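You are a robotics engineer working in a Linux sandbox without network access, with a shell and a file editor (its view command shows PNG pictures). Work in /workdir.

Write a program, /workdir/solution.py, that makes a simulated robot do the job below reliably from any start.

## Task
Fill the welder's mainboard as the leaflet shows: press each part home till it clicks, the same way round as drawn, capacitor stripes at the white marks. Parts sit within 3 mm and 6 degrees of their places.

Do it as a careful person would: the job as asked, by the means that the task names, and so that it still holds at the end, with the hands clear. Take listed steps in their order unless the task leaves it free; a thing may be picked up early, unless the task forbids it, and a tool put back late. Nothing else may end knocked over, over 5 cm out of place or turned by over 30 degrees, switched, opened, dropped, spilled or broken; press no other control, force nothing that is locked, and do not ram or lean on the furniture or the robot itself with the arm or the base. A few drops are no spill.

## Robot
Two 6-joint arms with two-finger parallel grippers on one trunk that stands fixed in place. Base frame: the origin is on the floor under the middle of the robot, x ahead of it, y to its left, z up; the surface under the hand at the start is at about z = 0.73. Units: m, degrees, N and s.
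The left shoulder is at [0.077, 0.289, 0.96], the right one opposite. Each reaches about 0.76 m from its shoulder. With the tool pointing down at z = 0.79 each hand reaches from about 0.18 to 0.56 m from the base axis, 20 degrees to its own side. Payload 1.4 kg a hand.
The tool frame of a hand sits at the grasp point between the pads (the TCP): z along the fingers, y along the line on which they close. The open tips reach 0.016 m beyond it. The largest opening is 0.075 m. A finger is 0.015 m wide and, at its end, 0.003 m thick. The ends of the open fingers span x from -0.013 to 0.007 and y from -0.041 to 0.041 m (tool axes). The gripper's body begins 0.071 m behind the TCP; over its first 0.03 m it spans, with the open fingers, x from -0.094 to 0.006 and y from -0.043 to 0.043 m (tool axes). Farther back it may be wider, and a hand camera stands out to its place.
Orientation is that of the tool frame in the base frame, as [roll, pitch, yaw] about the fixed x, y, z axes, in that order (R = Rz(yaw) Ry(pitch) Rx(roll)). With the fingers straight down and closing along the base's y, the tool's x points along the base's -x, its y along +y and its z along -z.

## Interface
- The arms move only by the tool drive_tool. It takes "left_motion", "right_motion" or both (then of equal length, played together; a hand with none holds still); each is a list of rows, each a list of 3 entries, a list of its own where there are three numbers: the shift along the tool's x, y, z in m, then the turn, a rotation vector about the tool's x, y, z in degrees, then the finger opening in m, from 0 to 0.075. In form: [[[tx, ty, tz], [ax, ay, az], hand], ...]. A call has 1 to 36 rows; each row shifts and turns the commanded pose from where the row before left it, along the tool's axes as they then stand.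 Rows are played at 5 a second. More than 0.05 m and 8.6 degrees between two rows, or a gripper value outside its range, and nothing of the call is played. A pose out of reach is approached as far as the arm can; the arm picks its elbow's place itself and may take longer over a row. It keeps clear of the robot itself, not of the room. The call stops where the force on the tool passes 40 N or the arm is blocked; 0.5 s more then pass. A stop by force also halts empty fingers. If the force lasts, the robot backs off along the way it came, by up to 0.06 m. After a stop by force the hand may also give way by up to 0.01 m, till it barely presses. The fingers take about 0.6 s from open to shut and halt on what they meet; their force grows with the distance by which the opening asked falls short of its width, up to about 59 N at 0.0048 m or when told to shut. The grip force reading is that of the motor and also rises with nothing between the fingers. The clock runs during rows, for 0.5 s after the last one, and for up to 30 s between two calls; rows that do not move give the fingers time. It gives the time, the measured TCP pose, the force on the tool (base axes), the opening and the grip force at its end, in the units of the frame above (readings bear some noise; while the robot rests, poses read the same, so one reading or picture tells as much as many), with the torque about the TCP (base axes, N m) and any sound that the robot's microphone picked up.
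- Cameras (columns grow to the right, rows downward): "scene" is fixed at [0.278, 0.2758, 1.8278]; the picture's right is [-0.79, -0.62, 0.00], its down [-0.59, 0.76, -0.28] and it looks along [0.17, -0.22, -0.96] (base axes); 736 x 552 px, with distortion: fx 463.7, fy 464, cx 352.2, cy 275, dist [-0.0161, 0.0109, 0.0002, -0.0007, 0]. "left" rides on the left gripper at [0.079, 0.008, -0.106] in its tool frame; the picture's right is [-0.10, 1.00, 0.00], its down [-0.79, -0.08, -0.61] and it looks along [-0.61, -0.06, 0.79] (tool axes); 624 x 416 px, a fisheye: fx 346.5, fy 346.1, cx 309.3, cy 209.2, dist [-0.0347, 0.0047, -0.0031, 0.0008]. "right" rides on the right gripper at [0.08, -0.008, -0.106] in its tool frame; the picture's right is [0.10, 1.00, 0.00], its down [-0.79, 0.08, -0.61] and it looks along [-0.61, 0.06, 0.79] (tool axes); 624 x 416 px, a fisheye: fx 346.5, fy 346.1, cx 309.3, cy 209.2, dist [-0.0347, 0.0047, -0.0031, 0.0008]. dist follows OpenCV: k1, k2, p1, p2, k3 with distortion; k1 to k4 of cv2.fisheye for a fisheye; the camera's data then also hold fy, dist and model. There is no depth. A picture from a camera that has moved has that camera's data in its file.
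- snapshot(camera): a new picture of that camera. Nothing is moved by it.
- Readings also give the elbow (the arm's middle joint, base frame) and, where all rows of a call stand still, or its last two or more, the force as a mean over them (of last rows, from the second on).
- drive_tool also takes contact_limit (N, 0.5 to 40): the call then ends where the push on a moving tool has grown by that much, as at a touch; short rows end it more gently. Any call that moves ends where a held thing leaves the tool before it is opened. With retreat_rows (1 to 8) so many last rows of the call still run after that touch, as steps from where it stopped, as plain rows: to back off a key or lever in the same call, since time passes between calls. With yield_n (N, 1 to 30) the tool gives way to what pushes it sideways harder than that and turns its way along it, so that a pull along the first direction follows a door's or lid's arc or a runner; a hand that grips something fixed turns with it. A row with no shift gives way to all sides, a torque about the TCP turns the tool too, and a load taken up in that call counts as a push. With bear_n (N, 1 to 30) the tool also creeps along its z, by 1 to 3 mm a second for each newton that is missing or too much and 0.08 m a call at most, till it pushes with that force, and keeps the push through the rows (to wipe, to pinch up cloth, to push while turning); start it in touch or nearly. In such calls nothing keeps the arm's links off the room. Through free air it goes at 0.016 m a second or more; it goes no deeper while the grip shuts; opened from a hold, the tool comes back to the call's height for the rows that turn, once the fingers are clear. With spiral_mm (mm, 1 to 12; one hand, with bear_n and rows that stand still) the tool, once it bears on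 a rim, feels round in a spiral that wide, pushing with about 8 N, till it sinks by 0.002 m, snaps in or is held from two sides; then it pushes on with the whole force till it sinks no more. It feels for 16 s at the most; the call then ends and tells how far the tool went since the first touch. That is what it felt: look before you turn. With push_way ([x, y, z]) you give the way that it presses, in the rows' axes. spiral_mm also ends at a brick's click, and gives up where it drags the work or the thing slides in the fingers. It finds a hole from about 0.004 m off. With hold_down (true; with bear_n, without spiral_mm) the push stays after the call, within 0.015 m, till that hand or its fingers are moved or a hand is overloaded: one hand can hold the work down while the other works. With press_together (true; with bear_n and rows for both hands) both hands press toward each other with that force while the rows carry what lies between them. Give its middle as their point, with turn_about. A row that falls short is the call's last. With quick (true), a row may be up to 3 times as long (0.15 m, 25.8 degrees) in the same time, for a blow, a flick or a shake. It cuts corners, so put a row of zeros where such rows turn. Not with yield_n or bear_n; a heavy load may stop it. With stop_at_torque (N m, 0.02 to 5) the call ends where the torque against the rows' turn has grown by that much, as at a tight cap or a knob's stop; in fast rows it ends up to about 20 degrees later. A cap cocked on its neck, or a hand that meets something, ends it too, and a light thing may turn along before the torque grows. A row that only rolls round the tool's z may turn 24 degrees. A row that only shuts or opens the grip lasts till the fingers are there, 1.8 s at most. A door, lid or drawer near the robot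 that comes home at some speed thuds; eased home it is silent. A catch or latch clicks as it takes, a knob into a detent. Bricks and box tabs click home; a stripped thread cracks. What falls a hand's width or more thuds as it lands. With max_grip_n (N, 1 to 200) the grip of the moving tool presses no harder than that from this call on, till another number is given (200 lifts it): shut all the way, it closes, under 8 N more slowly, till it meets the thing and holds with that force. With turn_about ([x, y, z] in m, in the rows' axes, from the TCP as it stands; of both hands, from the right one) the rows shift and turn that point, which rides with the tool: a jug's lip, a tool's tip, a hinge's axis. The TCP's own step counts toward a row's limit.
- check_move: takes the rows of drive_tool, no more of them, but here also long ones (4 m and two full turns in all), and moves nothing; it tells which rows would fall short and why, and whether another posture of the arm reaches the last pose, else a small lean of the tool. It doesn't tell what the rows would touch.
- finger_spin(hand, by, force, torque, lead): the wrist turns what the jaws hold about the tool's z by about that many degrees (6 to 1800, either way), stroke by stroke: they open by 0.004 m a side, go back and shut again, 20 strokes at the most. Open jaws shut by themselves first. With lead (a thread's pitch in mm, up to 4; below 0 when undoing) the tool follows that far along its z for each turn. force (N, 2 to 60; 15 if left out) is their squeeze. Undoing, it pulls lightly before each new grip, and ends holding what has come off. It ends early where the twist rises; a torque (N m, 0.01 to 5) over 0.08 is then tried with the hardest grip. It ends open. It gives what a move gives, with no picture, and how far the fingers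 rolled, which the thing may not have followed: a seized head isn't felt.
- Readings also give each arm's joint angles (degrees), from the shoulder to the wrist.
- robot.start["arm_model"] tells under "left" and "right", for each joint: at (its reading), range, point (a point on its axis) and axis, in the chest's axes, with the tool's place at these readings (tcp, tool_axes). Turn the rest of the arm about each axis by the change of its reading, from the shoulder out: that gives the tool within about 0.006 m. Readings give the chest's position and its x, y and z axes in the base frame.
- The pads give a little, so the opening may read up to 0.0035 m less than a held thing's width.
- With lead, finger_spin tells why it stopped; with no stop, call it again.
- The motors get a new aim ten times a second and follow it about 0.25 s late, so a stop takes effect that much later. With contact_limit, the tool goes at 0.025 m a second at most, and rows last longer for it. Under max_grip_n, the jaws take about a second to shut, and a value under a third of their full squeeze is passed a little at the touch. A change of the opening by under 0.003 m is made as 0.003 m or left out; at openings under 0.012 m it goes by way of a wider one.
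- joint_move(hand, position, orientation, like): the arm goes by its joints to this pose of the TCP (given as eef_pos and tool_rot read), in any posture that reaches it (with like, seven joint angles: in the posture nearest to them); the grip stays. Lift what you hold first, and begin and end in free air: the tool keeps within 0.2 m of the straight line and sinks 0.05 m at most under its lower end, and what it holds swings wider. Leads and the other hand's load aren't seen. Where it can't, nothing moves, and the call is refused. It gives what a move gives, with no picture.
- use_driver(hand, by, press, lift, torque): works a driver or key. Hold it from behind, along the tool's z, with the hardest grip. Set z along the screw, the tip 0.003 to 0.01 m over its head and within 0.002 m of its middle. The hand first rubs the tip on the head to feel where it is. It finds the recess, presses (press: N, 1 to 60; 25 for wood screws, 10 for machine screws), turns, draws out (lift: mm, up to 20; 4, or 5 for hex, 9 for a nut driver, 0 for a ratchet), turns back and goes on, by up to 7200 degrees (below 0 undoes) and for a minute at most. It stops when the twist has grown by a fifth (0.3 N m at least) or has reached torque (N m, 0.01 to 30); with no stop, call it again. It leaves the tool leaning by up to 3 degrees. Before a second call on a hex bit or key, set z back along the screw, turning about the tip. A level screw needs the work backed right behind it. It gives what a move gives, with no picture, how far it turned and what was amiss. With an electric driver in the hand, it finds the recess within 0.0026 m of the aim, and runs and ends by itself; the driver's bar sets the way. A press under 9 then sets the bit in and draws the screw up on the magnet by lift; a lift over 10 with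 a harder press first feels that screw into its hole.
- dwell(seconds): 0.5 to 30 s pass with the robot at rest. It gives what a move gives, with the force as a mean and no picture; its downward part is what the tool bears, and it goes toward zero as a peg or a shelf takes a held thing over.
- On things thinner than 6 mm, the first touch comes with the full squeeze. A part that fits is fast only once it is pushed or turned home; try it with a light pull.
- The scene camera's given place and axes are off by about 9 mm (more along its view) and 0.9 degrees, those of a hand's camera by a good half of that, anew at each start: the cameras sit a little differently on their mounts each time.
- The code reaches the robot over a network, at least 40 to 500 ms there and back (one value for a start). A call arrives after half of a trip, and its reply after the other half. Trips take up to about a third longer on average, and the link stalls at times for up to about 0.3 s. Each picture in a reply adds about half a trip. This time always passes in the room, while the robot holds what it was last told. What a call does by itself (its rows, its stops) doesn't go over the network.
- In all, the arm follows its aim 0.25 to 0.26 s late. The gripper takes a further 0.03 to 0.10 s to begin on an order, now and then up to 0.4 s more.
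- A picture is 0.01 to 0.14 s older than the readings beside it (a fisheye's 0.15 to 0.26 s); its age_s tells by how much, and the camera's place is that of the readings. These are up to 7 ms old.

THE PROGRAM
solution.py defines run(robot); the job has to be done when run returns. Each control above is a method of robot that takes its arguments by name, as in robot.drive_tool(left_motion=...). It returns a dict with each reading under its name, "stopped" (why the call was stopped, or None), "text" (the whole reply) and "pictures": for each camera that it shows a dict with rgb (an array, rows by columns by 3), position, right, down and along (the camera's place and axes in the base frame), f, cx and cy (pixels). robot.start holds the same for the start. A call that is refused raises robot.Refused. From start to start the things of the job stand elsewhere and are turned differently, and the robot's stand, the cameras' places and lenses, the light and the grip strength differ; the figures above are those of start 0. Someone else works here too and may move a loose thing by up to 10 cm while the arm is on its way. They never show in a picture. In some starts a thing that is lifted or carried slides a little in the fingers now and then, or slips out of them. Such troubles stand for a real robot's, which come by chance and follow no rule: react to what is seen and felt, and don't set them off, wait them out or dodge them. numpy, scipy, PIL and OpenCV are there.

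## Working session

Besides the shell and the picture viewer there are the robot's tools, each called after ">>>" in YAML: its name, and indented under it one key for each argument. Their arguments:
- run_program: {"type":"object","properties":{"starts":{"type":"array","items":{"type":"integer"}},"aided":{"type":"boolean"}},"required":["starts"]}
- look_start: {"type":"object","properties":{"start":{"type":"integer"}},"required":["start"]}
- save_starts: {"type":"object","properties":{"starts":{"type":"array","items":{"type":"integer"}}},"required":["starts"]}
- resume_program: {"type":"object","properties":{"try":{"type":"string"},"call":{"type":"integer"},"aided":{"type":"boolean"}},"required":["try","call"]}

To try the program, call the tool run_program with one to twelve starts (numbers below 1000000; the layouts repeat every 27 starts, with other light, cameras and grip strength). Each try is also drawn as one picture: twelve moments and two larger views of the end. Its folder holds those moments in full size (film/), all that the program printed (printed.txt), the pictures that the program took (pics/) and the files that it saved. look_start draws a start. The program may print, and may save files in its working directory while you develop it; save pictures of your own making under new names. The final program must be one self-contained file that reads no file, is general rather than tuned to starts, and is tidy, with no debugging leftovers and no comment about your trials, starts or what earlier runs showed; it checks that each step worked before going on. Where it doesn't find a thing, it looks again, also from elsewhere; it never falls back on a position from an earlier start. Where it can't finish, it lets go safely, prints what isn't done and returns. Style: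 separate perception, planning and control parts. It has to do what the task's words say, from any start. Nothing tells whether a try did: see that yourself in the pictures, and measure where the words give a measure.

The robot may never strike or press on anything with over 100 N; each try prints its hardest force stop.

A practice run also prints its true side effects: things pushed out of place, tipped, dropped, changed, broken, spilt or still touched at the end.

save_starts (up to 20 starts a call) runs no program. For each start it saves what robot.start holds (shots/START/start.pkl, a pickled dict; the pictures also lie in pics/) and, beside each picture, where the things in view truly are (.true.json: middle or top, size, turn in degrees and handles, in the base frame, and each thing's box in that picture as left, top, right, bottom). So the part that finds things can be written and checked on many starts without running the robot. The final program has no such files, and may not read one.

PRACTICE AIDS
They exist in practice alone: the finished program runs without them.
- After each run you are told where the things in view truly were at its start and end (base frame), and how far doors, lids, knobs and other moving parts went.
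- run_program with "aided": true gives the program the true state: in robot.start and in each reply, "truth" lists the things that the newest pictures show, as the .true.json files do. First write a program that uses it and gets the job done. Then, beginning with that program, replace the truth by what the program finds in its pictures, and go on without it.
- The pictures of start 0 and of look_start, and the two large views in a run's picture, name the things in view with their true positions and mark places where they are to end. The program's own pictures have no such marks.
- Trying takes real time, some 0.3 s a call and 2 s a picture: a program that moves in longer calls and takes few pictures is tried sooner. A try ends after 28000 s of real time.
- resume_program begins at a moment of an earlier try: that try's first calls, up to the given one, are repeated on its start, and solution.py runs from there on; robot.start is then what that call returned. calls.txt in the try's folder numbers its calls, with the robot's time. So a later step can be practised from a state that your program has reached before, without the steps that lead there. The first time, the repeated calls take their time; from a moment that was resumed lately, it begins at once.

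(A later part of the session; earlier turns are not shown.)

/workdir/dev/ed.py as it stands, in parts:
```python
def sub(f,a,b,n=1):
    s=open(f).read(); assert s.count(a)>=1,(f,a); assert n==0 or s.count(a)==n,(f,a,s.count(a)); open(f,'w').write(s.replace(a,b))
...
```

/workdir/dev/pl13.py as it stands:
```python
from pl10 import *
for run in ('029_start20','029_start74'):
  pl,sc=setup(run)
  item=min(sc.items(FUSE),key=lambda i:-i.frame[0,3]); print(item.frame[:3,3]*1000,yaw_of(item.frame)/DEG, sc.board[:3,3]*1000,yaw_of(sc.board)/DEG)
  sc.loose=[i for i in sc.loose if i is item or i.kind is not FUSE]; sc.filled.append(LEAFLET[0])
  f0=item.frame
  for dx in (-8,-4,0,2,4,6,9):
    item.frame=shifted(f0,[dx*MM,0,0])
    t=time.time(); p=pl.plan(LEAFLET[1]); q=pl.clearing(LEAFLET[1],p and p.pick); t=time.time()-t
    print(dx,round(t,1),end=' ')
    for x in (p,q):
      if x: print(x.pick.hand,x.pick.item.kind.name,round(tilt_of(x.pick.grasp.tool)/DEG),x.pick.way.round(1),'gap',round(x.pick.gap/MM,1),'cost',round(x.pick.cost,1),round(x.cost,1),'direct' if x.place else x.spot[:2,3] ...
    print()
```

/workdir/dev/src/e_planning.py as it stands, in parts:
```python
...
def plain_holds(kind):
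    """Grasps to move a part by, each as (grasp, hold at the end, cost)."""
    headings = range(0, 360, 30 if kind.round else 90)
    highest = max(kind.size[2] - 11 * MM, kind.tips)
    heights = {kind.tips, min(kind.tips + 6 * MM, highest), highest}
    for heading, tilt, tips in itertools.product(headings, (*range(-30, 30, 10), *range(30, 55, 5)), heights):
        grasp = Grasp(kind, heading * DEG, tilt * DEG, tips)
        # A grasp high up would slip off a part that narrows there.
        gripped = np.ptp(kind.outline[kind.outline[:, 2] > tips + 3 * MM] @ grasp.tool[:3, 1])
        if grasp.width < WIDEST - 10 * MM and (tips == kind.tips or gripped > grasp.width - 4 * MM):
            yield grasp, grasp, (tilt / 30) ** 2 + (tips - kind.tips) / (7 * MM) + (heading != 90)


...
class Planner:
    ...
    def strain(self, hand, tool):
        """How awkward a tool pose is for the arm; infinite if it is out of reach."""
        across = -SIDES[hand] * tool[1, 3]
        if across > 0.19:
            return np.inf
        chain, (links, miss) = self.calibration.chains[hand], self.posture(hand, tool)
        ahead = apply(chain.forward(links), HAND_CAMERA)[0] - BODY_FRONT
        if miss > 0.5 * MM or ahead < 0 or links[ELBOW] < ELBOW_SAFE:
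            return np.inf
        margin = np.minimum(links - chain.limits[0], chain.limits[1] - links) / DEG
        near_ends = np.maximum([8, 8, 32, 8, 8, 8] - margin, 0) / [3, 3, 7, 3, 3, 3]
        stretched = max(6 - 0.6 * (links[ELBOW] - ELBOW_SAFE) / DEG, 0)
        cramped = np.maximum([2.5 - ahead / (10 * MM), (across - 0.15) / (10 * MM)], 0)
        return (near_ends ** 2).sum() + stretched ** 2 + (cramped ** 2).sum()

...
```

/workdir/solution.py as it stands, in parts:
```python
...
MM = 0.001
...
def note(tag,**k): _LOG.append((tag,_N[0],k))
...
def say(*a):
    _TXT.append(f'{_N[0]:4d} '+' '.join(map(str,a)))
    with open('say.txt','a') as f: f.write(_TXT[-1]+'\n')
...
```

```bash
cd /workdir/dev; python3 - <<'E'
from ed import *
f='src/e_planning.py'
sub(f,"(across - 0.15) / (10 * MM)], 0)","(across - 0.15) / (4 * MM)], 0)")
sub(f,"if across > 0.19:","if across > 0.18:")
sub(f,"""            yield grasp, grasp, (tilt / 30) ** 2 + (tips - kind.tips) / (7 * MM) + (heading != 90)
""","""            grazing = grasp.flat * max(tilt - 35, 0)
            yield grasp, grasp, (tilt / 30) ** 2 + (tips - kind.tips) / (7 * MM) + (heading != 90) + grazing
""")
E
(python3 pl13.py > /tmp/p13.txt & python3 pl10.py 025_start91 024_start98 026_start122 026_start108 026_start135 > /tmp/new2.txt; wait); cat /tmp/p13.txt /tmp/new2.txt; ./final.sh; python3 /tmp/chk.py | grep -v "unused local"; diff final_027.py ../solution.py
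```

```text
[421.53 149.84 729.32] -100.14142198005668 [532.33  12.67 760.2 ] -91.33986203438009
-8 1.8 left fuse 30 [-0.7  0.   1. ] gap 6.0 cost 4.3 6.8 direct | 
-4 6.7 right fuse -30 [-0.7  0.   1. ] gap 5.3 cost 6.0 6.4 [0.36 0.12] | 
0 6.6 right fuse -30 [-0.7  0.   1. ] gap 4.0 cost 9.3 9.6 [0.36 0.12] | 
2 6.7 right fuse -30 [-0.7  0.   1. ] gap 2.0 cost 28.3 28.6 [0.36 0.12] | 
4 6.9 right fuse -30 [-0.7  0.   1. ] gap 2.0 cost 34.8 35.1 [0.36 0.12] | 
6 13.5 left relay 0 [0. 0. 1.] gap 5.4 cost 1.1 1.1 [ 0.36 -0.04] | 
9 13.7 left relay 0 [0. 0. 1.] gap 5.4 cost 1.1 1.1 [ 0.36 -0.04] | 
[413.11 148.15 725.7 ] -99.05419833677533 [524.94  11.67 755.92] -90.99728579488735
-8 1.9 left fuse 30 [-0.7  0.   1. ] gap 6.0 cost 3.0 5.5 direct | 
-4 7.0 right fuse -30 [-0.7  0.   1. ] gap 5.5 cost 5.3 5.9 [0.36 0.12] | 
0 6.6 right fuse -30 [-0.7  0.   1. ] gap 4.0 cost 6.4 7.0 [0.36 0.12] | 
2 6.4 right fuse -30 [-0.7  0.   1. ] gap 6.0 cost 29.1 29.6 [0.36 0.12] | 
4 6.8 right fuse -30 [-0.7  0.   1. ] gap 2.0 cost 32.2 32.7 [0.36 0.12] | 
6 13.2 left relay 0 [0. 0. 1.] gap 5.4 cost 1.2 1.4 [ 0.36 -0.04] | 
9 13.2 left relay 0 [0. 0. 1.] gap 5.4 cost 1.2 1.4 [ 0.36 -0.04] | 
025_start91 K1:l40/11 C5:l30/1 C6:det1 C6:l20/0 C4:l40/3 12
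024_start98 D1:det0 C5:r35/2 C6:r25/0 C4:l40/3 10
026_start122 F2:l10/6 C5:r40/3 C6:r30/1 T1:det3 C4:l40/4 10
026_start108 F2:det1 C5:r35/1 C6:r25/1 L1:det7 C4:l40/3 10
026_start135 F2:det1 C5:r35/2 C6:r25/1 L1:det10 C4:l40/3 10
attrs never read []
attrs never set ['Refused', 'as_euler', 'as_matrix', 'as_rotvec', 'clear', 'combinations', 'drive_tool', 'dwell', 'equations', 'findall', 'from_euler', 'from_matrix', 'fromkeys', 'get', 'inv', 'join', 'joint_move', 'lstsq', 'pop', 'product', 'reduceat', 'remove', 'setdefault', 'simplices', 'snapshot', 'start', 'suppress']
long []
blank runs [] []
1306a1307,1308
> # The board's rails overhang the table; this near to its middle, the hand may have to slant in under one.
> BY_RAIL, SLANT = np.array([0.21, 0.135]), 0.7
1383c1385,1386
<             yield grasp, grasp, (tilt / 30) ** 2 + (tips - kind.tips) / (7 * MM) + (heading != 90)
---
>             grazing = grasp.flat * max(tilt - 35, 0)
>             yield grasp, grasp, (tilt / 30) ** 2 + (tips - kind.tips) / (7 * MM) + (heading != 90) + grazing
1413a1417,1421
> def way_in(way, height):
>     """Where the tool is, from its grasp, at this height on its way in; a slanting way stays a little off the rail."""
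>     return way * height + (way - UP) * 3 * MM
> 
> 
1415c1423
<     """One end of a transfer: what it costs, and the gap to leave at each pad."""
---
>     """One end of a transfer: what it costs, the gap to leave at each pad, and the way out per unit of height."""
1417,1418c1425,1426
<     def __init__(self, cost=np.inf, gap=0.0):
<         self.cost, self.gap = cost, gap
---
>     def __init__(self, cost=np.inf, gap=0.0, way=UP):
>         self.cost, self.gap, self.way = cost, gap, way
1426c1434
<         self.cost, self.gap = stop.cost, stop.gap
---
>         self.cost, self.gap, self.way = stop.cost, stop.gap, stop.way
1467c1475,1476
<         if SIDES[hand] * tool[1, 3] < -0.15:
---
>         across = -SIDES[hand] * tool[1, 3]
>         if across > 0.18:
1476c1485,1486
<         return (near_ends ** 2).sum() + stretched ** 2 + max(2.5 - ahead / (10 * MM), 0) ** 2
---
>         cramped = np.maximum([2.5 - ahead / (10 * MM), (across - 0.15) / (4 * MM)], 0)
>         return (near_ends ** 2).sum() + stretched ** 2 + (cramped ** 2).sum()
1487c1497
<         above = at_height(tool, pick.item.frame[2, 3] + 85 * MM)[:3, 3]
---
>         above = tool[:3, 3] + pick.way * (85 * MM - pick.grasp.tool[2, 3])
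1493c1503,1510
<     def stop(self, hand, grasp, frame, obstacles, widest, wanted, passing=()):
---
>     def off_rail(self, grasp, frame):
>         """For a low part on the table beside a rail, the level direction away from it; else None."""
>         point = apply(inverse(self.scene.board), frame[:3, 3])
>         if grasp.flat and within(point, -BY_RAIL, BY_RAIL) and point[2] < -BOARD_HEIGHT / 2:
>             return np.sign(point[1]) * self.scene.board[:3, 1] * [1, 1, 0]
>         return None
> 
>     def stop(self, hand, grasp, frame, obstacles, widest, wanted, passing=(), way=UP):
1498c1515
<         lifted = shifted(tool, UP * (self.scene.board[2, 3] + CARRY_HEIGHT - frame[2, 3]))
---
>         lifted = shifted(tool, way * (self.scene.board[2, 3] + CARRY_HEIGHT - frame[2, 3]))
1506,1508c1523,1534
<         gap = min(max(obstacles.clearance(points) / 2, 2 * MM), widest, (WIDEST - grasp.width) / 2)
<         room = min([gap, obstacles.clearance(self.hand_points(hand, tool, grasp.width + 2 * gap))]
<                    + [obstacles.clearance(self.hand_points(hand, other, grasp.width)) for other in others])
---
>         widest = min(widest, (WIDEST - grasp.width) / 2)
>         gaps, heights = [min(max(obstacles.clearance(points) / 2, 2 * MM), widest)], [0]
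>         if self.off_rail(grasp, frame) is not None:
>             # A rail that runs along the jaws doesn't keep them from opening wider.
>             gaps, heights = gaps + [min(gaps[0] + extra * MM, widest) for extra in (2, 4)], np.arange(0, 57, 8) * MM
>         passed = [obstacles.clearance(self.hand_points(hand, other, grasp.width)) for other in others]
> 
>         def room_with(gap):
>             opened = self.hand_points(hand, tool, grasp.width + 2 * gap)
>             return min([gap] + passed + [obstacles.clearance(opened + way_in(way, height)) for height in heights])
> 
>         room, gap = max(((room_with(gap), gap) for gap in gaps), key=lambda option: option[0] + 0.2 * option[1])
1511c1537,1540
<         return Stop(cost + (5 * max(1 - room / wanted, 0)) ** 2 + 12 * (room < 0.4 * wanted), gap)
---
>         return Stop(cost + (5 * max(1 - room / wanted, 0)) ** 2 + 12 * (room < 0.4 * wanted), gap, way)
> 
>     def table_stop(self, hand, grasp, frame, obstacles, way=UP):
>         return self.stop(hand, grasp, frame, obstacles, 9 * MM, 6 * MM, way=way)
1513,1514c1542,1548
<     def table_stop(self, hand, grasp, frame, obstacles):
<         return self.stop(hand, grasp, frame, obstacles, 9 * MM, 6 * MM)
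---
>     def pick_stop(self, hand, grasp, frame, obstacles):
>         """Rate a pick from straight above or, where that is clearly better, one that slants in under a rail."""
>         straight, outward = self.table_stop(hand, grasp, frame, obstacles), self.off_rail(grasp, frame)
>         if outward is None:
>             return straight
>         slanted = self.table_stop(hand, grasp, frame, obstacles, UP + SLANT * outward)
>         return slanted if slanted.cost < straight.cost - 2 else straight
1523c1557
<         for hand, twist, tilt in itertools.product(SIDES, twists, range(-5, 50, 5)):
---
>         for hand, twist, tilt in itertools.product(SIDES, twists, range(-5, 35 if kind is FUSE else 50, 5)):
1552c1586
<         return cheapest(Plan(Pick(hand, item, grasp, self.table_stop(hand, grasp, item.frame, obstacles)),
---
>         return cheapest(Plan(Pick(hand, item, grasp, self.pick_stop(hand, grasp, item.frame, obstacles)),
1559c1593
<             stop = self.table_stop(hand, grasp, item.frame if frame is None else frame, obstacles)
---
>             stop = self.pick_stop(hand, grasp, item.frame if frame is None else frame, obstacles)
1616c1650
<         tight, free = (self.table_stop(pick.hand, pick.grasp, pick.item.frame, Obstacles(self.scene, without)).cost
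---
>         tight, free = (self.pick_stop(pick.hand, pick.grasp, pick.item.frame, Obstacles(self.scene, without)).cost
1930a1965
>     way is how the hand came down, per unit of height.
1937a1973
>         self.way = UP
1943c1979
<         """Straight up, till the fingers and what they hold are above everything."""
---
>         """Back up the way it came, till the fingers and what they hold are above everything."""
1950,1951c1986,1987
<                     arm.glide((shifted(tool, UP * (self.carry_level() - lowest)), APPROACH))
<         arm.correction = HERE
---
>                     arm.glide((shifted(tool, self.way * (self.carry_level() - lowest)), APPROACH))
>         arm.correction, self.way = HERE, UP
2036c2072
<         goal = shifted(item.frame @ grasp.tool, UP * height)
---
>         goal = shifted(item.frame @ grasp.tool, way_in(pick.way, height))
2038a2075
>             arm.steer(shifted(goal, UP * 4 * MM), GRASP_LEEWAY * [1.5, 1.5, 6, 2, 2, 2])
2044c2081
<         goal = shifted(item.frame @ grasp.tool, UP * height)
---
>         goal = shifted(item.frame @ grasp.tool, way_in(pick.way, height))
2054c2091
<         arm.jaw = min(opening, WIDEST)
---
>         arm.jaw, self.way = min(opening, WIDEST), plan.pick.way
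```

```bash
cd /workdir/dev; cp ../solution.py final_031.py; cp -r src src_031
grep -c "#dev\|say(\|note(" ../solution.py; wc -l ../solution.py
```

```text
0
2403 ../solution.py
```

>>> run_program:
  starts: [1019,1350,1622,1893,2165,2436,2708,2979,3252,3524,3796,4068]
  aided: false

```text
start 1019: the program ran to its end; ended at 1287 s after 677 calls; force stops 1, the hardest at 40 N; side effects: none; picture: runs/031_start1019/film.png
truly, at the start (base frame, m): bus capacitor middle [0.567, 0.24, 0.755], turned -122.0 degrees; bus capacitor middle [0.679, 0.31, 0.755], turned -103.0 degrees; bus capacitor middle [0.56, 0.325, 0.755], turned -95.0 degrees; bus capacitor middle [0.647, 0.43, 0.755], turned -109.0 degrees; auxiliary transformer middle [0.609, -0.225, 0.751], turned -72.0 degrees; mains choke middle [0.575, -0.333, 0.753], turned -85.0 degrees; plug-in relay middle [0.464, 0.28, 0.747], turned -91.0 degrees; plug-in relay middle [0.475, 0.232, 0.747], turned -90.0 degrees; diode bridge middle [0.462, 0.393, 0.739], turned -60.0 degrees; clip-on heat sink middle [0.466, -0.207, 0.748], turned -68.0 degrees; clip-on heat sink middle [0.419, -0.236, 0.748], turned -100.0 degrees; gate driver card middle [0.378, -0.262, 0.752], turned -104.0 degrees; gate driver card middle [0.482, -0.389, 0.752], turned -84.0 degrees; board fuse middle [0.416, 0.155, 0.735], turned -99.0 degrees; board fuse middle [0.373, 0.219, 0.735], turned -118.0 degrees; fuse cover middle [0.346, 0.401, 0.742], turned -128.0 degrees
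truly, at the end (base frame, m): bus capacitor middle [0.594, 0.054, 0.785], turned -90.0 degrees; bus capacitor middle [0.594, 0.158, 0.785], turned -90.0 degrees; bus capacitor middle [0.594, 0.002, 0.785], turned -91.0 degrees; bus capacitor middle [0.595, 0.106, 0.785], turned -90.0 degrees; auxiliary transformer middle [0.594, -0.058, 0.783], turned -91.0 degrees; mains choke middle [0.594, -0.118, 0.784], turned -89.0 degrees; plug-in relay middle [0.532, 0.112, 0.778], turned -90.0 degrees; plug-in relay middle [0.532, 0.16, 0.778], turned -90.0 degrees; diode bridge middle [0.532, 0.06, 0.771], turned -90.0 degrees; clip-on heat sink middle [0.532, 0.008, 0.778], turned -89.0 degrees; clip-on heat sink middle [0.532, -0.04, 0.778], turned -90.0 degrees; gate driver card middle [0.504, -0.106, 0.783], turned -91.0 degrees; gate driver card middle [0.544, -0.106, 0.783], turned -91.0 degrees; board fuse middle [0.455, 0.151, 0.771], turned -90.0 degrees; board fuse middle [0.482, 0.151, 0.772], turned -90.0 degrees; fuse cover middle [0.468, 0.15, 0.772], turned -90.0 degrees
All parts are seated.

start 1350: the program ran to its end; ended at 1150 s after 658 calls; force stops 0; side effects: none; picture: runs/031_start1350/film.png
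truly, at the start (base frame, m): bus capacitor middle [0.546, 0.264, 0.755], turned -77.0 degrees; bus capacitor middle [0.67, 0.212, 0.755], turned -53.0 degrees; bus capacitor middle [0.564, 0.36, 0.755], turned -100.0 degrees; bus capacitor middle [0.558, 0.471, 0.755], turned -115.0 degrees; auxiliary transformer middle [0.532, -0.234, 0.751], turned -78.0 degrees; mains choke middle [0.661, -0.194, 0.753], turned -91.0 degrees; plug-in relay middle [0.398, 0.205, 0.747], turned -120.0 degrees; plug-in relay middle [0.368, 0.284, 0.747], turned -96.0 degrees; diode bridge middle [0.462, 0.386, 0.739], turned -110.0 degrees; clip-on heat sink middle [0.402, -0.161, 0.748], turned -86.0 degrees; clip-on heat sink middle [0.418, -0.315, 0.748], turned -100.0 degrees; gate driver card middle [0.368, -0.359, 0.752], turned -54.0 degrees; gate driver card middle [0.579, -0.382, 0.752], turned -83.0 degrees; board fuse middle [0.465, 0.319, 0.735], turned -112.0 degrees; board fuse middle [0.44, 0.242, 0.735], turned -84.0 degrees; fuse cover middle [0.422, 0.464, 0.742], turned -81.0 degrees
truly, at the end (base frame, m): bus capacitor middle [0.594, 0.002, 0.785], turned -90.0 degrees; bus capacitor middle [0.594, 0.158, 0.785], turned -91.0 degrees; bus capacitor middle [0.594, 0.054, 0.785], turned -90.0 degrees; bus capacitor middle [0.594, 0.106, 0.785], turned -89.0 degrees; auxiliary transformer middle [0.594, -0.058, 0.783], turned -91.0 degrees; mains choke middle [0.594, -0.118, 0.784], turned -91.0 degrees; plug-in relay middle [0.532, 0.16, 0.778], turned -91.0 degrees; plug-in relay middle [0.532, 0.112, 0.778], turned -90.0 degrees; diode bridge middle [0.532, 0.06, 0.771], turned -90.0 degrees; clip-on heat sink middle [0.532, -0.04, 0.778], turned -90.0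 degrees; clip-on heat sink middle [0.532, 0.008, 0.778], turned -90.0 degrees; gate driver card middle [0.504, -0.106, 0.783], turned -90.0 degrees; gate driver card middle [0.544, -0.106, 0.783], turned -91.0 degrees; board fuse middle [0.482, 0.151, 0.771], turned -90.0 degrees; board fuse middle [0.455, 0.151, 0.771], turned -90.0 degrees; fuse cover middle [0.468, 0.15, 0.772], turned -90.0 degrees
All parts are seated.

start 1622: the program ran to its end; ended at 1220 s after 690 calls; force stops 0; side effects: none; picture: runs/031_start1622/film.png
truly, at the start (base frame, m): bus capacitor middle [0.629, 0.289, 0.755], turned -72.0 degrees; bus capacitor middle [0.541, 0.323, 0.755], turned -106.0 degrees; bus capacitor middle [0.604, 0.411, 0.755], turned -69.0 degrees; bus capacitor middle [0.484, 0.394, 0.755], turned -74.0 degrees; auxiliary transformer middle [0.612, -0.194, 0.751], turned -90.0 degrees; mains choke middle [0.634, -0.33, 0.753], turned -116.0 degrees; plug-in relay middle [0.408, 0.16, 0.747], turned -83.0 degrees; plug-in relay middle [0.601, 0.229, 0.747], turned -82.0 degrees; diode bridge middle [0.331, 0.31, 0.739], turned -56.0 degrees; clip-on heat sink middle [0.393, -0.128, 0.748], turned -97.0 degrees; clip-on heat sink middle [0.485, -0.218, 0.748], turned -94.0 degrees; gate driver card middle [0.489, -0.326, 0.752], turned -72.0 degrees; gate driver card middle [0.482, -0.412, 0.752], turned -124.0 degrees; board fuse middle [0.297, 0.155, 0.735], turned -65.0 degrees; board fuse middle [0.339, 0.24, 0.735], turned -128.0 degrees; fuse cover middle [0.375, 0.489, 0.742], turned -104.0 degrees
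truly, at the end (base frame, m): bus capacitor middle [0.594, 0.158, 0.785], turned -90.0 degrees; bus capacitor middle [0.595, 0.106, 0.785], turned -89.0 degrees; bus capacitor middle [0.594, 0.054, 0.785], turned -89.0 degrees; bus capacitor middle [0.594, 0.002, 0.785], turned -90.0 degrees; auxiliary transformer middle [0.594, -0.058, 0.783], turned -91.0 degrees; mains choke middle [0.594, -0.118, 0.784], turned -90.0 degrees; plug-in relay middle [0.532, 0.16, 0.778], turned -90.0 degrees; plug-in relay middle [0.532, 0.112, 0.778], turned -89.0 degrees; diode bridge middle [0.532, 0.06, 0.771], turned -90.0 degrees; clip-on heat sink middle [0.532, 0.008, 0.778], turned -90.0 degrees; clip-on heat sink middle [0.532, -0.04, 0.778], turned -90.0 degrees; gate driver card middle [0.504, -0.106, 0.783], turned -91.0 degrees; gate driver card middle [0.544, -0.106, 0.783], turned -90.0 degrees; board fuse middle [0.455, 0.151, 0.771], turned -90.0 degrees; board fuse middle [0.482, 0.151, 0.772], turned -90.0 degrees; fuse cover middle [0.468, 0.15, 0.772], turned -90.0 degrees
All parts are seated.

start 1893: the program ran to its end; ended at 1389 s after 734 calls; force stops 0; side effects: none; picture: runs/031_start1893/film.png
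truly, at the start (base frame, m): bus capacitor middle [0.602, 0.265, 0.755], turned -125.0 degrees; bus capacitor middle [0.618, 0.353, 0.755], turned -55.0 degrees; bus capacitor middle [0.52, 0.38, 0.755], turned -73.0 degrees; bus capacitor middle [0.624, 0.474, 0.755], turned -106.0 degrees; auxiliary transformer middle [0.591, -0.248, 0.751], turned -112.0 degrees; mains choke middle [0.659, -0.327, 0.753], turned -88.0 degrees; plug-in relay middle [0.474, 0.259, 0.747], turned -62.0 degrees; plug-in relay middle [0.477, 0.323, 0.747], turned -83.0 degrees; diode bridge middle [0.31, 0.384, 0.739], turned -112.0 degrees; clip-on heat sink middle [0.381, -0.224, 0.748], turned -64.0 degrees; clip-on heat sink middle [0.433, -0.271, 0.748], turned -68.0 degrees; gate driver card middle [0.528, -0.266, 0.752], turned -111.0 degrees; gate driver card middle [0.571, -0.369, 0.752], turned -89.0 degrees; board fuse middle [0.52, 0.279, 0.735], turned -67.0 degrees; board fuse middle [0.402, 0.356, 0.735], turned -67.0 degrees; fuse cover middle [0.519, 0.449, 0.742], turned -87.0 degrees
truly, at the end (base frame, m): bus capacitor middle [0.594, 0.054, 0.785], turned -90.0 degrees; bus capacitor middle [0.594, 0.002, 0.785], turned -91.0 degrees; bus capacitor middle [0.595, 0.106, 0.785], turned -90.0 degrees; bus capacitor middle [0.594, 0.158, 0.785], turned -90.0 degrees; auxiliary transformer middle [0.594, -0.058, 0.783], turned -91.0 degrees; mains choke middle [0.594, -0.118, 0.784], turned -91.0 degrees; plug-in relay middle [0.532, 0.16, 0.778], turned -90.0 degrees; plug-in relay middle [0.532, 0.112, 0.778], turned -90.0 degrees; diode bridge middle [0.532, 0.06, 0.771], turned -90.0 degrees; clip-on heat sink middle [0.532, -0.04, 0.778], turned -90.0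 degrees; clip-on heat sink middle [0.532, 0.008, 0.778], turned -89.0 degrees; gate driver card middle [0.504, -0.106, 0.783], turned -91.0 degrees; gate driver card middle [0.544, -0.106, 0.783], turned -91.0 degrees; board fuse middle [0.455, 0.151, 0.771], turned -90.0 degrees; board fuse middle [0.482, 0.151, 0.771], turned -90.0 degrees; fuse cover middle [0.468, 0.15, 0.772], turned -90.0 degrees
C5: not home; the part is set down to be taken anew.
All parts are seated.

start 2165: the program ran to its end; ended at 1157 s after 684 calls; force stops 0; side effects: none; picture: runs/031_start2165/film.png
truly, at the start (base frame, m): bus capacitor middle [0.579, 0.24, 0.755], turned -72.0 degrees; bus capacitor middle [0.586, 0.305, 0.755], turned -123.0 degrees; bus capacitor middle [0.547, 0.367, 0.755], turned -81.0 degrees; bus capacitor middle [0.563, 0.509, 0.755], turned -124.0 degrees; auxiliary transformer middle [0.65, -0.253, 0.751], turned -128.0 degrees; mains choke middle [0.578, -0.295, 0.753], turned -70.0 degrees; plug-in relay middle [0.504, 0.272, 0.747], turned -91.0 degrees; plug-in relay middle [0.47, 0.324, 0.747], turned -93.0 degrees; diode bridge middle [0.481, 0.398, 0.739], turned -114.0 degrees; clip-on heat sink middle [0.578, -0.202, 0.748], turned -128.0 degrees; clip-on heat sink middle [0.526, -0.295, 0.748], turned -97.0 degrees; gate driver card middle [0.464, -0.338, 0.752], turned -86.0 degrees; gate driver card middle [0.538, -0.433, 0.752], turned -89.0 degrees; board fuse middle [0.38, 0.273, 0.735], turned -129.0 degrees; board fuse middle [0.34, 0.335, 0.735], turned -99.0 degrees; fuse cover middle [0.385, 0.415, 0.742], turned -78.0 degrees
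truly, at the end (base frame, m): bus capacitor middle [0.594, 0.054, 0.785], turned -90.0 degrees; bus capacitor middle [0.594, 0.106, 0.785], turned -91.0 degrees; bus capacitor middle [0.594, 0.002, 0.785], turned -90.0 degrees; bus capacitor middle [0.595, 0.158, 0.785], turned -90.0 degrees; auxiliary transformer middle [0.594, -0.058, 0.783], turned -90.0 degrees; mains choke middle [0.594, -0.118, 0.784], turned -92.0 degrees; plug-in relay middle [0.532, 0.112, 0.778], turned -90.0 degrees; plug-in relay middle [0.532, 0.16, 0.778], turned -90.0 degrees; diode bridge middle [0.532, 0.06, 0.771], turned -90.0 degrees; clip-on heat sink middle [0.532, -0.04, 0.778], turned -90.0 degrees; clip-on heat sink middle [0.532, 0.008, 0.778], turned -90.0 degrees; gate driver card middle [0.504, -0.106, 0.783], turned -91.0 degrees; gate driver card middle [0.544, -0.106, 0.783], turned -91.0 degrees; board fuse middle [0.455, 0.151, 0.771], turned -90.0 degrees; board fuse middle [0.482, 0.15, 0.771], turned -90.0 degrees; fuse cover middle [0.468, 0.15, 0.772], turned -90.0 degrees
All parts are seated.

start 2436: the program ran to its end; ended at 3006 s after 1750 calls; force stops 0; side effects: none; picture: runs/031_start2436/film.png
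truly, at the start (base frame, m): bus capacitor middle [0.606, 0.257, 0.755], turned -110.0 degrees; bus capacitor middle [0.56, 0.353, 0.755], turned -73.0 degrees; bus capacitor middle [0.502, 0.405, 0.755], turned -87.0 degrees; bus capacitor middle [0.584, 0.498, 0.755], turned -80.0 degrees; auxiliary transformer middle [0.541, -0.247, 0.751], turned -100.0 degrees; mains choke middle [0.603, -0.23, 0.753], turned -113.0 degrees; plug-in relay middle [0.503, 0.227, 0.747], turned -90.0 degrees; plug-in relay middle [0.478, 0.287, 0.747], turned -117.0 degrees; diode bridge middle [0.542, 0.286, 0.739], turned -122.0 degrees; clip-on heat sink middle [0.42, -0.25, 0.748], turned -83.0 degrees; clip-on heat sink middle [0.595, -0.31, 0.748], turned -100.0 degrees; gate driver card middle [0.465, -0.292, 0.752], turned -71.0 degrees; gate driver card middle [0.467, -0.365, 0.752], turned -113.0 degrees; board fuse middle [0.346, 0.152, 0.735], turned -54.0 degrees; board fuse middle [0.413, 0.344, 0.735], turned -102.0 degrees; fuse cover middle [0.378, 0.479, 0.742], turned -114.0 degrees
truly, at the end (base frame, m): bus capacitor middle [0.594, 0.106, 0.785], turned -91.0 degrees; bus capacitor middle [0.594, 0.002, 0.785], turned -91.0 degrees; bus capacitor middle [0.594, 0.158, 0.785], turned 150.0 degrees; bus capacitor middle [0.594, 0.054, 0.785], turned -91.0 degrees; auxiliary transformer middle [0.594, -0.058, 0.783], turned -91.0 degrees; mains choke middle [0.594, -0.118, 0.784], turned -89.0 degrees; plug-in relay middle [0.503, 0.227, 0.747], turned -90.0 degrees; plug-in relay middle [0.51, 0.297, 0.747], turned -148.0 degrees; diode bridge middle [0.532, 0.06, 0.771], turned -90.0 degrees; clip-on heat sink middle [0.532, 0.008, 0.778], turned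 -89.0 degrees; clip-on heat sink middle [0.532, -0.04, 0.778], turned -90.0 degrees; gate driver card middle [0.544, -0.106, 0.783], turned -91.0 degrees; gate driver card middle [0.504, -0.106, 0.783], turned -90.0 degrees; board fuse middle [0.455, 0.151, 0.771], turned -90.0 degrees; board fuse middle [0.482, 0.151, 0.771], turned -90.0 degrees; fuse cover middle [0.468, 0.15, 0.772], turned -90.0 degrees
C1: not home; the part is set down to be taken anew.
Not seated: K2, K1

start 2708: the program ran to its end; ended at 1325 s after 706 calls; force stops 0; side effects: none; picture: runs/031_start2708/film.png
truly, at the start (base frame, m): bus capacitor middle [0.556, 0.268, 0.755], turned -99.0 degrees; bus capacitor middle [0.668, 0.341, 0.755], turned -76.0 degrees; bus capacitor middle [0.545, 0.328, 0.755], turned -99.0 degrees; bus capacitor middle [0.62, 0.484, 0.755], turned -103.0 degrees; auxiliary transformer middle [0.57, -0.227, 0.751], turned -53.0 degrees; mains choke middle [0.608, -0.291, 0.753], turned -113.0 degrees; plug-in relay middle [0.503, 0.264, 0.747], turned -114.0 degrees; plug-in relay middle [0.595, 0.334, 0.747], turned -79.0 degrees; diode bridge middle [0.363, 0.263, 0.739], turned -50.0 degrees; clip-on heat sink middle [0.392, -0.202, 0.748], turned -88.0 degrees; clip-on heat sink middle [0.434, -0.314, 0.748], turned -96.0 degrees; gate driver card middle [0.35, -0.391, 0.752], turned -81.0 degrees; gate driver card middle [0.486, -0.265, 0.752], turned -116.0 degrees; board fuse middle [0.384, 0.204, 0.735], turned -100.0 degrees; board fuse middle [0.487, 0.337, 0.735], turned -68.0 degrees; fuse cover middle [0.538, 0.444, 0.742], turned -96.0 degrees
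truly, at the end (base frame, m): bus capacitor middle [0.595, 0.106, 0.785], turned -90.0 degrees; bus capacitor middle [0.594, 0.158, 0.785], turned -90.0 degrees; bus capacitor middle [0.595, 0.054, 0.785], turned -90.0 degrees; bus capacitor middle [0.594, 0.002, 0.785], turned -91.0 degrees; auxiliary transformer middle [0.594, -0.058, 0.783], turned -91.0 degrees; mains choke middle [0.594, -0.118, 0.784], turned -89.0 degrees; plug-in relay middle [0.532, 0.112, 0.778], turned -90.0 degrees; plug-in relay middle [0.532, 0.16, 0.778], turned -90.0 degrees; diode bridge middle [0.532, 0.06, 0.771], turned -90.0 degrees; clip-on heat sink middle [0.532, -0.04, 0.778], turned -90.0 degrees; clip-on heat sink middle [0.532, 0.008, 0.778], turned -90.0 degrees; gate driver card middle [0.504, -0.106, 0.783], turned -91.0 degrees; gate driver card middle [0.544, -0.106, 0.783], turned -90.0 degrees; board fuse middle [0.482, 0.151, 0.772], turned -90.0 degrees; board fuse middle [0.455, 0.151, 0.771], turned -90.0 degrees; fuse cover middle [0.468, 0.15, 0.772], turned -90.0 degrees
K1: not home; the part is set down to be taken anew.
All parts are seated.

start 2979: the program ran to its end; ended at 1221 s after 700 calls; force stops 0; side effects: none; picture: runs/031_start2979/film.png
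truly, at the start (base frame, m): bus capacitor middle [0.62, 0.266, 0.755], turned -118.0 degrees; bus capacitor middle [0.676, 0.206, 0.755], turned -80.0 degrees; bus capacitor middle [0.503, 0.383, 0.755], turned -67.0 degrees; bus capacitor middle [0.575, 0.507, 0.755], turned -97.0 degrees; auxiliary transformer middle [0.624, -0.199, 0.751], turned -119.0 degrees; mains choke middle [0.609, -0.336, 0.753], turned -61.0 degrees; plug-in relay middle [0.402, 0.179, 0.747], turned -119.0 degrees; plug-in relay middle [0.575, 0.344, 0.747], turned -57.0 degrees; diode bridge middle [0.543, 0.268, 0.739], turned -107.0 degrees; clip-on heat sink middle [0.542, -0.256, 0.748], turned -114.0 degrees; clip-on heat sink middle [0.469, -0.302, 0.748], turned -86.0 degrees; gate driver card middle [0.416, -0.302, 0.752], turned -90.0 degrees; gate driver card middle [0.638, -0.401, 0.752], turned -110.0 degrees; board fuse middle [0.301, 0.134, 0.735], turned -60.0 degrees; board fuse middle [0.331, 0.3, 0.735], turned -118.0 degrees; fuse cover middle [0.501, 0.485, 0.742], turned -78.0 degrees
truly, at the end (base frame, m): bus capacitor middle [0.595, 0.106, 0.785], turned -89.0 degrees; bus capacitor middle [0.595, 0.158, 0.785], turned -89.0 degrees; bus capacitor middle [0.594, 0.002, 0.785], turned -90.0 degrees; bus capacitor middle [0.594, 0.054, 0.785], turned -89.0 degrees; auxiliary transformer middle [0.594, -0.058, 0.783], turned -91.0 degrees; mains choke middle [0.594, -0.118, 0.784], turned -91.0 degrees; plug-in relay middle [0.532, 0.16, 0.778], turned -89.0 degrees; plug-in relay middle [0.532, 0.112, 0.778], turned -90.0 degrees; diode bridge middle [0.532, 0.06, 0.771], turned -90.0 degrees; clip-on heat sink middle [0.532, 0.008, 0.778], turned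 -90.0 degrees; clip-on heat sink middle [0.532, -0.04, 0.778], turned -89.0 degrees; gate driver card middle [0.544, -0.106, 0.783], turned -91.0 degrees; gate driver card middle [0.504, -0.106, 0.783], turned -90.0 degrees; board fuse middle [0.455, 0.151, 0.771], turned -90.0 degrees; board fuse middle [0.482, 0.151, 0.771], turned -90.0 degrees; fuse cover middle [0.468, 0.15, 0.772], turned -90.0 degrees
C2: not home; the part is set down to be taken anew.
All parts are seated.

start 3252: the program ran to its end; ended at 1458 s after 781 calls; force stops 0; side effects: none; picture: runs/031_start3252/film.png
truly, at the start (base frame, m): bus capacitor middle [0.595, 0.271, 0.755], turned -63.0 degrees; bus capacitor middle [0.588, 0.362, 0.755], turned -93.0 degrees; bus capacitor middle [0.593, 0.425, 0.755], turned -61.0 degrees; bus capacitor middle [0.55, 0.491, 0.755], turned -75.0 degrees; auxiliary transformer middle [0.631, -0.199, 0.751], turned -104.0 degrees; mains choke middle [0.562, -0.255, 0.753], turned -82.0 degrees; plug-in relay middle [0.531, 0.231, 0.747], turned -86.0 degrees; plug-in relay middle [0.48, 0.345, 0.747], turned -82.0 degrees; diode bridge middle [0.338, 0.281, 0.739], turned -99.0 degrees; clip-on heat sink middle [0.448, -0.222, 0.748], turned -57.0 degrees; clip-on heat sink middle [0.614, -0.275, 0.748], turned -58.0 degrees; gate driver card middle [0.506, -0.331, 0.752], turned -94.0 degrees; gate driver card middle [0.545, -0.428, 0.752], turned -117.0 degrees; board fuse middle [0.314, 0.139, 0.735], turned -106.0 degrees; board fuse middle [0.444, 0.376, 0.735], turned -88.0 degrees; fuse cover middle [0.342, 0.399, 0.742], turned -96.0 degrees
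truly, at the end (base frame, m): bus capacitor middle [0.594, 0.054, 0.785], turned -91.0 degrees; bus capacitor middle [0.594, 0.002, 0.785], turned -90.0 degrees; bus capacitor middle [0.594, 0.106, 0.785], turned -91.0 degrees; bus capacitor middle [0.595, 0.158, 0.785], turned -90.0 degrees; auxiliary transformer middle [0.594, -0.058, 0.783], turned -91.0 degrees; mains choke middle [0.594, -0.118, 0.784], turned -90.0 degrees; plug-in relay middle [0.532, 0.16, 0.778], turned -90.0 degrees; plug-in relay middle [0.532, 0.112, 0.778], turned -90.0 degrees; diode bridge middle [0.532, 0.06, 0.771], turned -90.0 degrees; clip-on heat sink middle [0.532, 0.008, 0.778], turned -89.0 degrees; clip-on heat sink middle [0.532, -0.04, 0.778], turned -90.0 degrees; gate driver card middle [0.504, -0.106, 0.783], turned -90.0 degrees; gate driver card middle [0.544, -0.106, 0.783], turned -91.0 degrees; board fuse middle [0.482, 0.149, 0.771], turned -90.0 degrees; board fuse middle [0.455, 0.151, 0.771], turned -90.0 degrees; fuse cover middle [0.468, 0.15, 0.772], turned -90.0 degrees
F2: not home; the part is set down to be taken anew.
All parts are seated.

start 3524: the program ran to its end; ended at 1185 s after 653 calls; force stops 0; side effects: none; picture: runs/031_start3524/film.png
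truly, at the start (base frame, m): bus capacitor middle [0.669, 0.217, 0.755], turned -108.0 degrees; bus capacitor middle [0.65, 0.303, 0.755], turned -58.0 degrees; bus capacitor middle [0.633, 0.383, 0.755], turned -86.0 degrees; bus capacitor middle [0.522, 0.42, 0.755], turned -87.0 degrees; auxiliary transformer middle [0.6, -0.201, 0.751], turned -121.0 degrees; mains choke middle [0.633, -0.294, 0.753], turned -79.0 degrees; plug-in relay middle [0.577, 0.245, 0.747], turned -70.0 degrees; plug-in relay middle [0.367, 0.3, 0.747], turned -94.0 degrees; diode bridge middle [0.371, 0.399, 0.739], turned -76.0 degrees; clip-on heat sink middle [0.477, -0.235, 0.748], turned -97.0 degrees; clip-on heat sink middle [0.356, -0.166, 0.748], turned -94.0 degrees; gate driver card middle [0.425, -0.259, 0.752], turned -51.0 degrees; gate driver card middle [0.594, -0.301, 0.752], turned -86.0 degrees; board fuse middle [0.469, 0.255, 0.735], turned -71.0 degrees; board fuse middle [0.541, 0.359, 0.735], turned -100.0 degrees; fuse cover middle [0.429, 0.474, 0.742], turned -114.0 degrees
truly, at the end (base frame, m): bus capacitor middle [0.594, 0.158, 0.785], turned -90.0 degrees; bus capacitor middle [0.595, 0.106, 0.785], turned -90.0 degrees; bus capacitor middle [0.595, 0.054, 0.785], turned -90.0 degrees; bus capacitor middle [0.594, 0.002, 0.785], turned -91.0 degrees; auxiliary transformer middle [0.594, -0.058, 0.783], turned -91.0 degrees; mains choke middle [0.594, -0.118, 0.784], turned -90.0 degrees; plug-in relay middle [0.532, 0.16, 0.778], turned -90.0 degrees; plug-in relay middle [0.532, 0.112, 0.778], turned -89.0 degrees; diode bridge middle [0.532, 0.06, 0.771], turned -91.0 degrees; clip-on heat sink middle [0.532, -0.04, 0.778], turned -90.0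 degrees; clip-on heat sink middle [0.532, 0.008, 0.778], turned -90.0 degrees; gate driver card middle [0.504, -0.106, 0.783], turned -91.0 degrees; gate driver card middle [0.544, -0.106, 0.783], turned -90.0 degrees; board fuse middle [0.482, 0.151, 0.772], turned -90.0 degrees; board fuse middle [0.455, 0.151, 0.771], turned -90.0 degrees; fuse cover middle [0.468, 0.15, 0.772], turned -90.0 degrees
All parts are seated.

start 3796: the program ran to its end; ended at 1298 s after 660 calls; force stops 0; side effects: none; picture: runs/031_start3796/film.png
truly, at the start (base frame, m): bus capacitor middle [0.569, 0.256, 0.755], turned -97.0 degrees; bus capacitor middle [0.599, 0.337, 0.755], turned -77.0 degrees; bus capacitor middle [0.521, 0.394, 0.755], turned -87.0 degrees; bus capacitor middle [0.544, 0.452, 0.755], turned -114.0 degrees; auxiliary transformer middle [0.57, -0.238, 0.751], turned -68.0 degrees; mains choke middle [0.568, -0.309, 0.753], turned -73.0 degrees; plug-in relay middle [0.471, 0.235, 0.747], turned -99.0 degrees; plug-in relay middle [0.36, 0.274, 0.747], turned -56.0 degrees; diode bridge middle [0.394, 0.395, 0.739], turned -99.0 degrees; clip-on heat sink middle [0.404, -0.095, 0.748], turned -77.0 degrees; clip-on heat sink middle [0.432, -0.317, 0.748], turned -60.0 degrees; gate driver card middle [0.472, -0.357, 0.752], turned -87.0 degrees; gate driver card middle [0.519, -0.375, 0.752], turned -96.0 degrees; board fuse middle [0.399, 0.185, 0.735], turned -86.0 degrees; board fuse middle [0.475, 0.33, 0.735], turned -66.0 degrees; fuse cover middle [0.401, 0.507, 0.742], turned -56.0 degrees
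truly, at the end (base frame, m): bus capacitor middle [0.595, 0.106, 0.785], turned -90.0 degrees; bus capacitor middle [0.594, 0.054, 0.785], turned -91.0 degrees; bus capacitor middle [0.594, 0.002, 0.785], turned -90.0 degrees; bus capacitor middle [0.595, 0.158, 0.785], turned -90.0 degrees; auxiliary transformer middle [0.594, -0.058, 0.783], turned -91.0 degrees; mains choke middle [0.594, -0.118, 0.784], turned -90.0 degrees; plug-in relay middle [0.532, 0.16, 0.778], turned -91.0 degrees; plug-in relay middle [0.532, 0.112, 0.778], turned -90.0 degrees; diode bridge middle [0.532, 0.06, 0.771], turned -90.0 degrees; clip-on heat sink middle [0.532, -0.04, 0.778], turned -90.0 degrees; clip-on heat sink middle [0.532, 0.008, 0.778], turned -89.0 degrees; gate driver card middle [0.504, -0.106, 0.783], turned -90.0 degrees; gate driver card middle [0.544, -0.106, 0.783], turned -91.0 degrees; board fuse middle [0.455, 0.151, 0.771], turned -90.0 degrees; board fuse middle [0.482, 0.151, 0.771], turned -90.0 degrees; fuse cover middle [0.468, 0.15, 0.772], turned -90.0 degrees
All parts are seated.

start 4068: the program ran to its end; ended at 1143 s after 663 calls; force stops 0; side effects: none; picture: runs/031_start4068/film.png
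truly, at the start (base frame, m): bus capacitor middle [0.543, 0.26, 0.755], turned -106.0 degrees; bus capacitor middle [0.61, 0.351, 0.755], turned -58.0 degrees; bus capacitor middle [0.61, 0.425, 0.755], turned -119.0 degrees; bus capacitor middle [0.484, 0.404, 0.755], turned -75.0 degrees; auxiliary transformer middle [0.664, -0.214, 0.751], turned -93.0 degrees; mains choke middle [0.57, -0.238, 0.753], turned -94.0 degrees; plug-in relay middle [0.378, 0.172, 0.747], turned -129.0 degrees; plug-in relay middle [0.477, 0.32, 0.747], turned -98.0 degrees; diode bridge middle [0.32, 0.31, 0.739], turned -116.0 degrees; clip-on heat sink middle [0.52, -0.191, 0.748], turned -91.0 degrees; clip-on heat sink middle [0.509, -0.272, 0.748], turned -53.0 degrees; gate driver card middle [0.608, -0.3, 0.752], turned -77.0 degrees; gate driver card middle [0.585, -0.395, 0.752], turned -67.0 degrees; board fuse middle [0.491, 0.267, 0.735], turned -98.0 degrees; board fuse middle [0.54, 0.333, 0.735], turned -108.0 degrees; fuse cover middle [0.368, 0.498, 0.742], turned -102.0 degrees
truly, at the end (base frame, m): bus capacitor middle [0.595, 0.158, 0.785], turned -90.0 degrees; bus capacitor middle [0.595, 0.106, 0.785], turned -91.0 degrees; bus capacitor middle [0.594, 0.054, 0.785], turned -91.0 degrees; bus capacitor middle [0.594, 0.002, 0.785], turned -91.0 degrees; auxiliary transformer middle [0.594, -0.058, 0.783], turned -91.0 degrees; mains choke middle [0.594, -0.118, 0.784], turned -89.0 degrees; plug-in relay middle [0.532, 0.16, 0.778], turned -90.0 degrees; plug-in relay middle [0.532, 0.112, 0.778], turned -90.0 degrees; diode bridge middle [0.532, 0.06, 0.771], turned -90.0 degrees; clip-on heat sink middle [0.532, -0.04, 0.778], turned -90.0 degrees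; clip-on heat sink middle [0.532, 0.008, 0.778], turned -90.0 degrees; gate driver card middle [0.504, -0.106, 0.783], turned -91.0 degrees; gate driver card middle [0.544, -0.106, 0.783], turned -91.0 degrees; board fuse middle [0.455, 0.151, 0.771], turned -90.0 degrees; board fuse middle [0.482, 0.151, 0.772], turned -90.0 degrees; fuse cover middle [0.468, 0.15, 0.772], turned -90.0 degrees
All parts are seated.
```

```bash
cd /workdir; cat runs/031_start2436/printed.txt; ls runs/031_start2436/pics | grep png | wc -l; ls runs/031_start2436/pics | grep png | head -150 | tr '\n' ' '; ls runs/031_start2436 runs/031_start2436/film
```

```text
C1: not home; the part is set down to be taken anew.
Not seated: K2, K1
450
000_left.png 000_right.png 000_scene.png 010_right.png 012_right.png 015_right.png 017_right.png 020_right.png 023_right.png 026_right.png 029_right.png 035_left.png 038_left.png 041_left.png 043_left.png 046_left.png 049_left.png 051_left.png 054_left.png 057_left.png 059_left.png 063_left.png 065_left.png 069_left.png 072_left.png 074_left.png 086_left.png 094_left.png 097_left.png 1003_right.png 1005_right.png 1007_right.png 100_left.png 1015_right.png 1024_right.png 1026_right.png 1028_right.png 102_left.png 1033_right.png 1035_right.png 1037_right.png 1046_right.png 1053_right.png 1055_right.png 1061_right.png 1066_right.png 1068_right.png 106_left.png 1070_right.png 1076_right.png 1085_right.png 1087_right.png 108_left.png 1090_right.png 1095_right.png 1097_right.png 1099_right.png 1104_right.png 110_left.png 1112_right.png 1114_right.png 1117_right.png 1125_right.png 1127_right.png 1129_right.png 1135_right.png 1142_right.png 1144_right.png 1147_right.png 1154_right.png 1156_right.png 1159_right.png 1165_right.png 1174_right.png 1176_right.png 1178_right.png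 1184_right.png 1186_right.png 1188_right.png 118_left.png 1194_right.png 1201_right.png 1203_right.png 1205_right.png 1212_right.png 1215_right.png 1217_right.png 1223_right.png 1235_right.png 1237_right.png 1240_right.png 1245_right.png 1247_right.png 1249_right.png 1257_right.png 125_left.png 1260_right.png 1271_left.png 1273_left.png 1275_left.png 127_left.png 1281_left.png 1283_left.png 1285_left.png 1292_left.png 129_left.png 1304_left.png 1306_left.png 1309_left.png 1316_left.png 1318_left.png 1320_left.png 1325_left.png 1337_left.png 1339_left.png 1341_left.png 1347_left.png 1349_left.png 1351_left.png 1357_left.png 135_left.png 1367_left.png 1369_left.png 1373_left.png 1379_left.png 137_left.png 1381_left.png 1383_left.png 1388_left.png 1390_left.png 1393_left.png 1395_left.png 139_left.png 1404_left.png 1406_left.png 1408_left.png 1410_left.png 1415_left.png 1418_left.png 1428_left.png 1431_left.png 1434_left.png 1436_left.png 1439_left.png 1444_left.png 1446_left.png 1448_left.png 1453_left.png 1463_left.png 1466_left.png runs/031_start2436:
calls.txt
film
film.png
pics
printed.txt
solution.py

runs/031_start2436/film:
00_0s.png
01_79s.png
02_136s.png
03_274s.png
04_528s.png
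05_807s.png
06_996s.png
07_1362s.png
08_1859s.png
09_2408s.png
10_2671s.png
11_3006s.png
```

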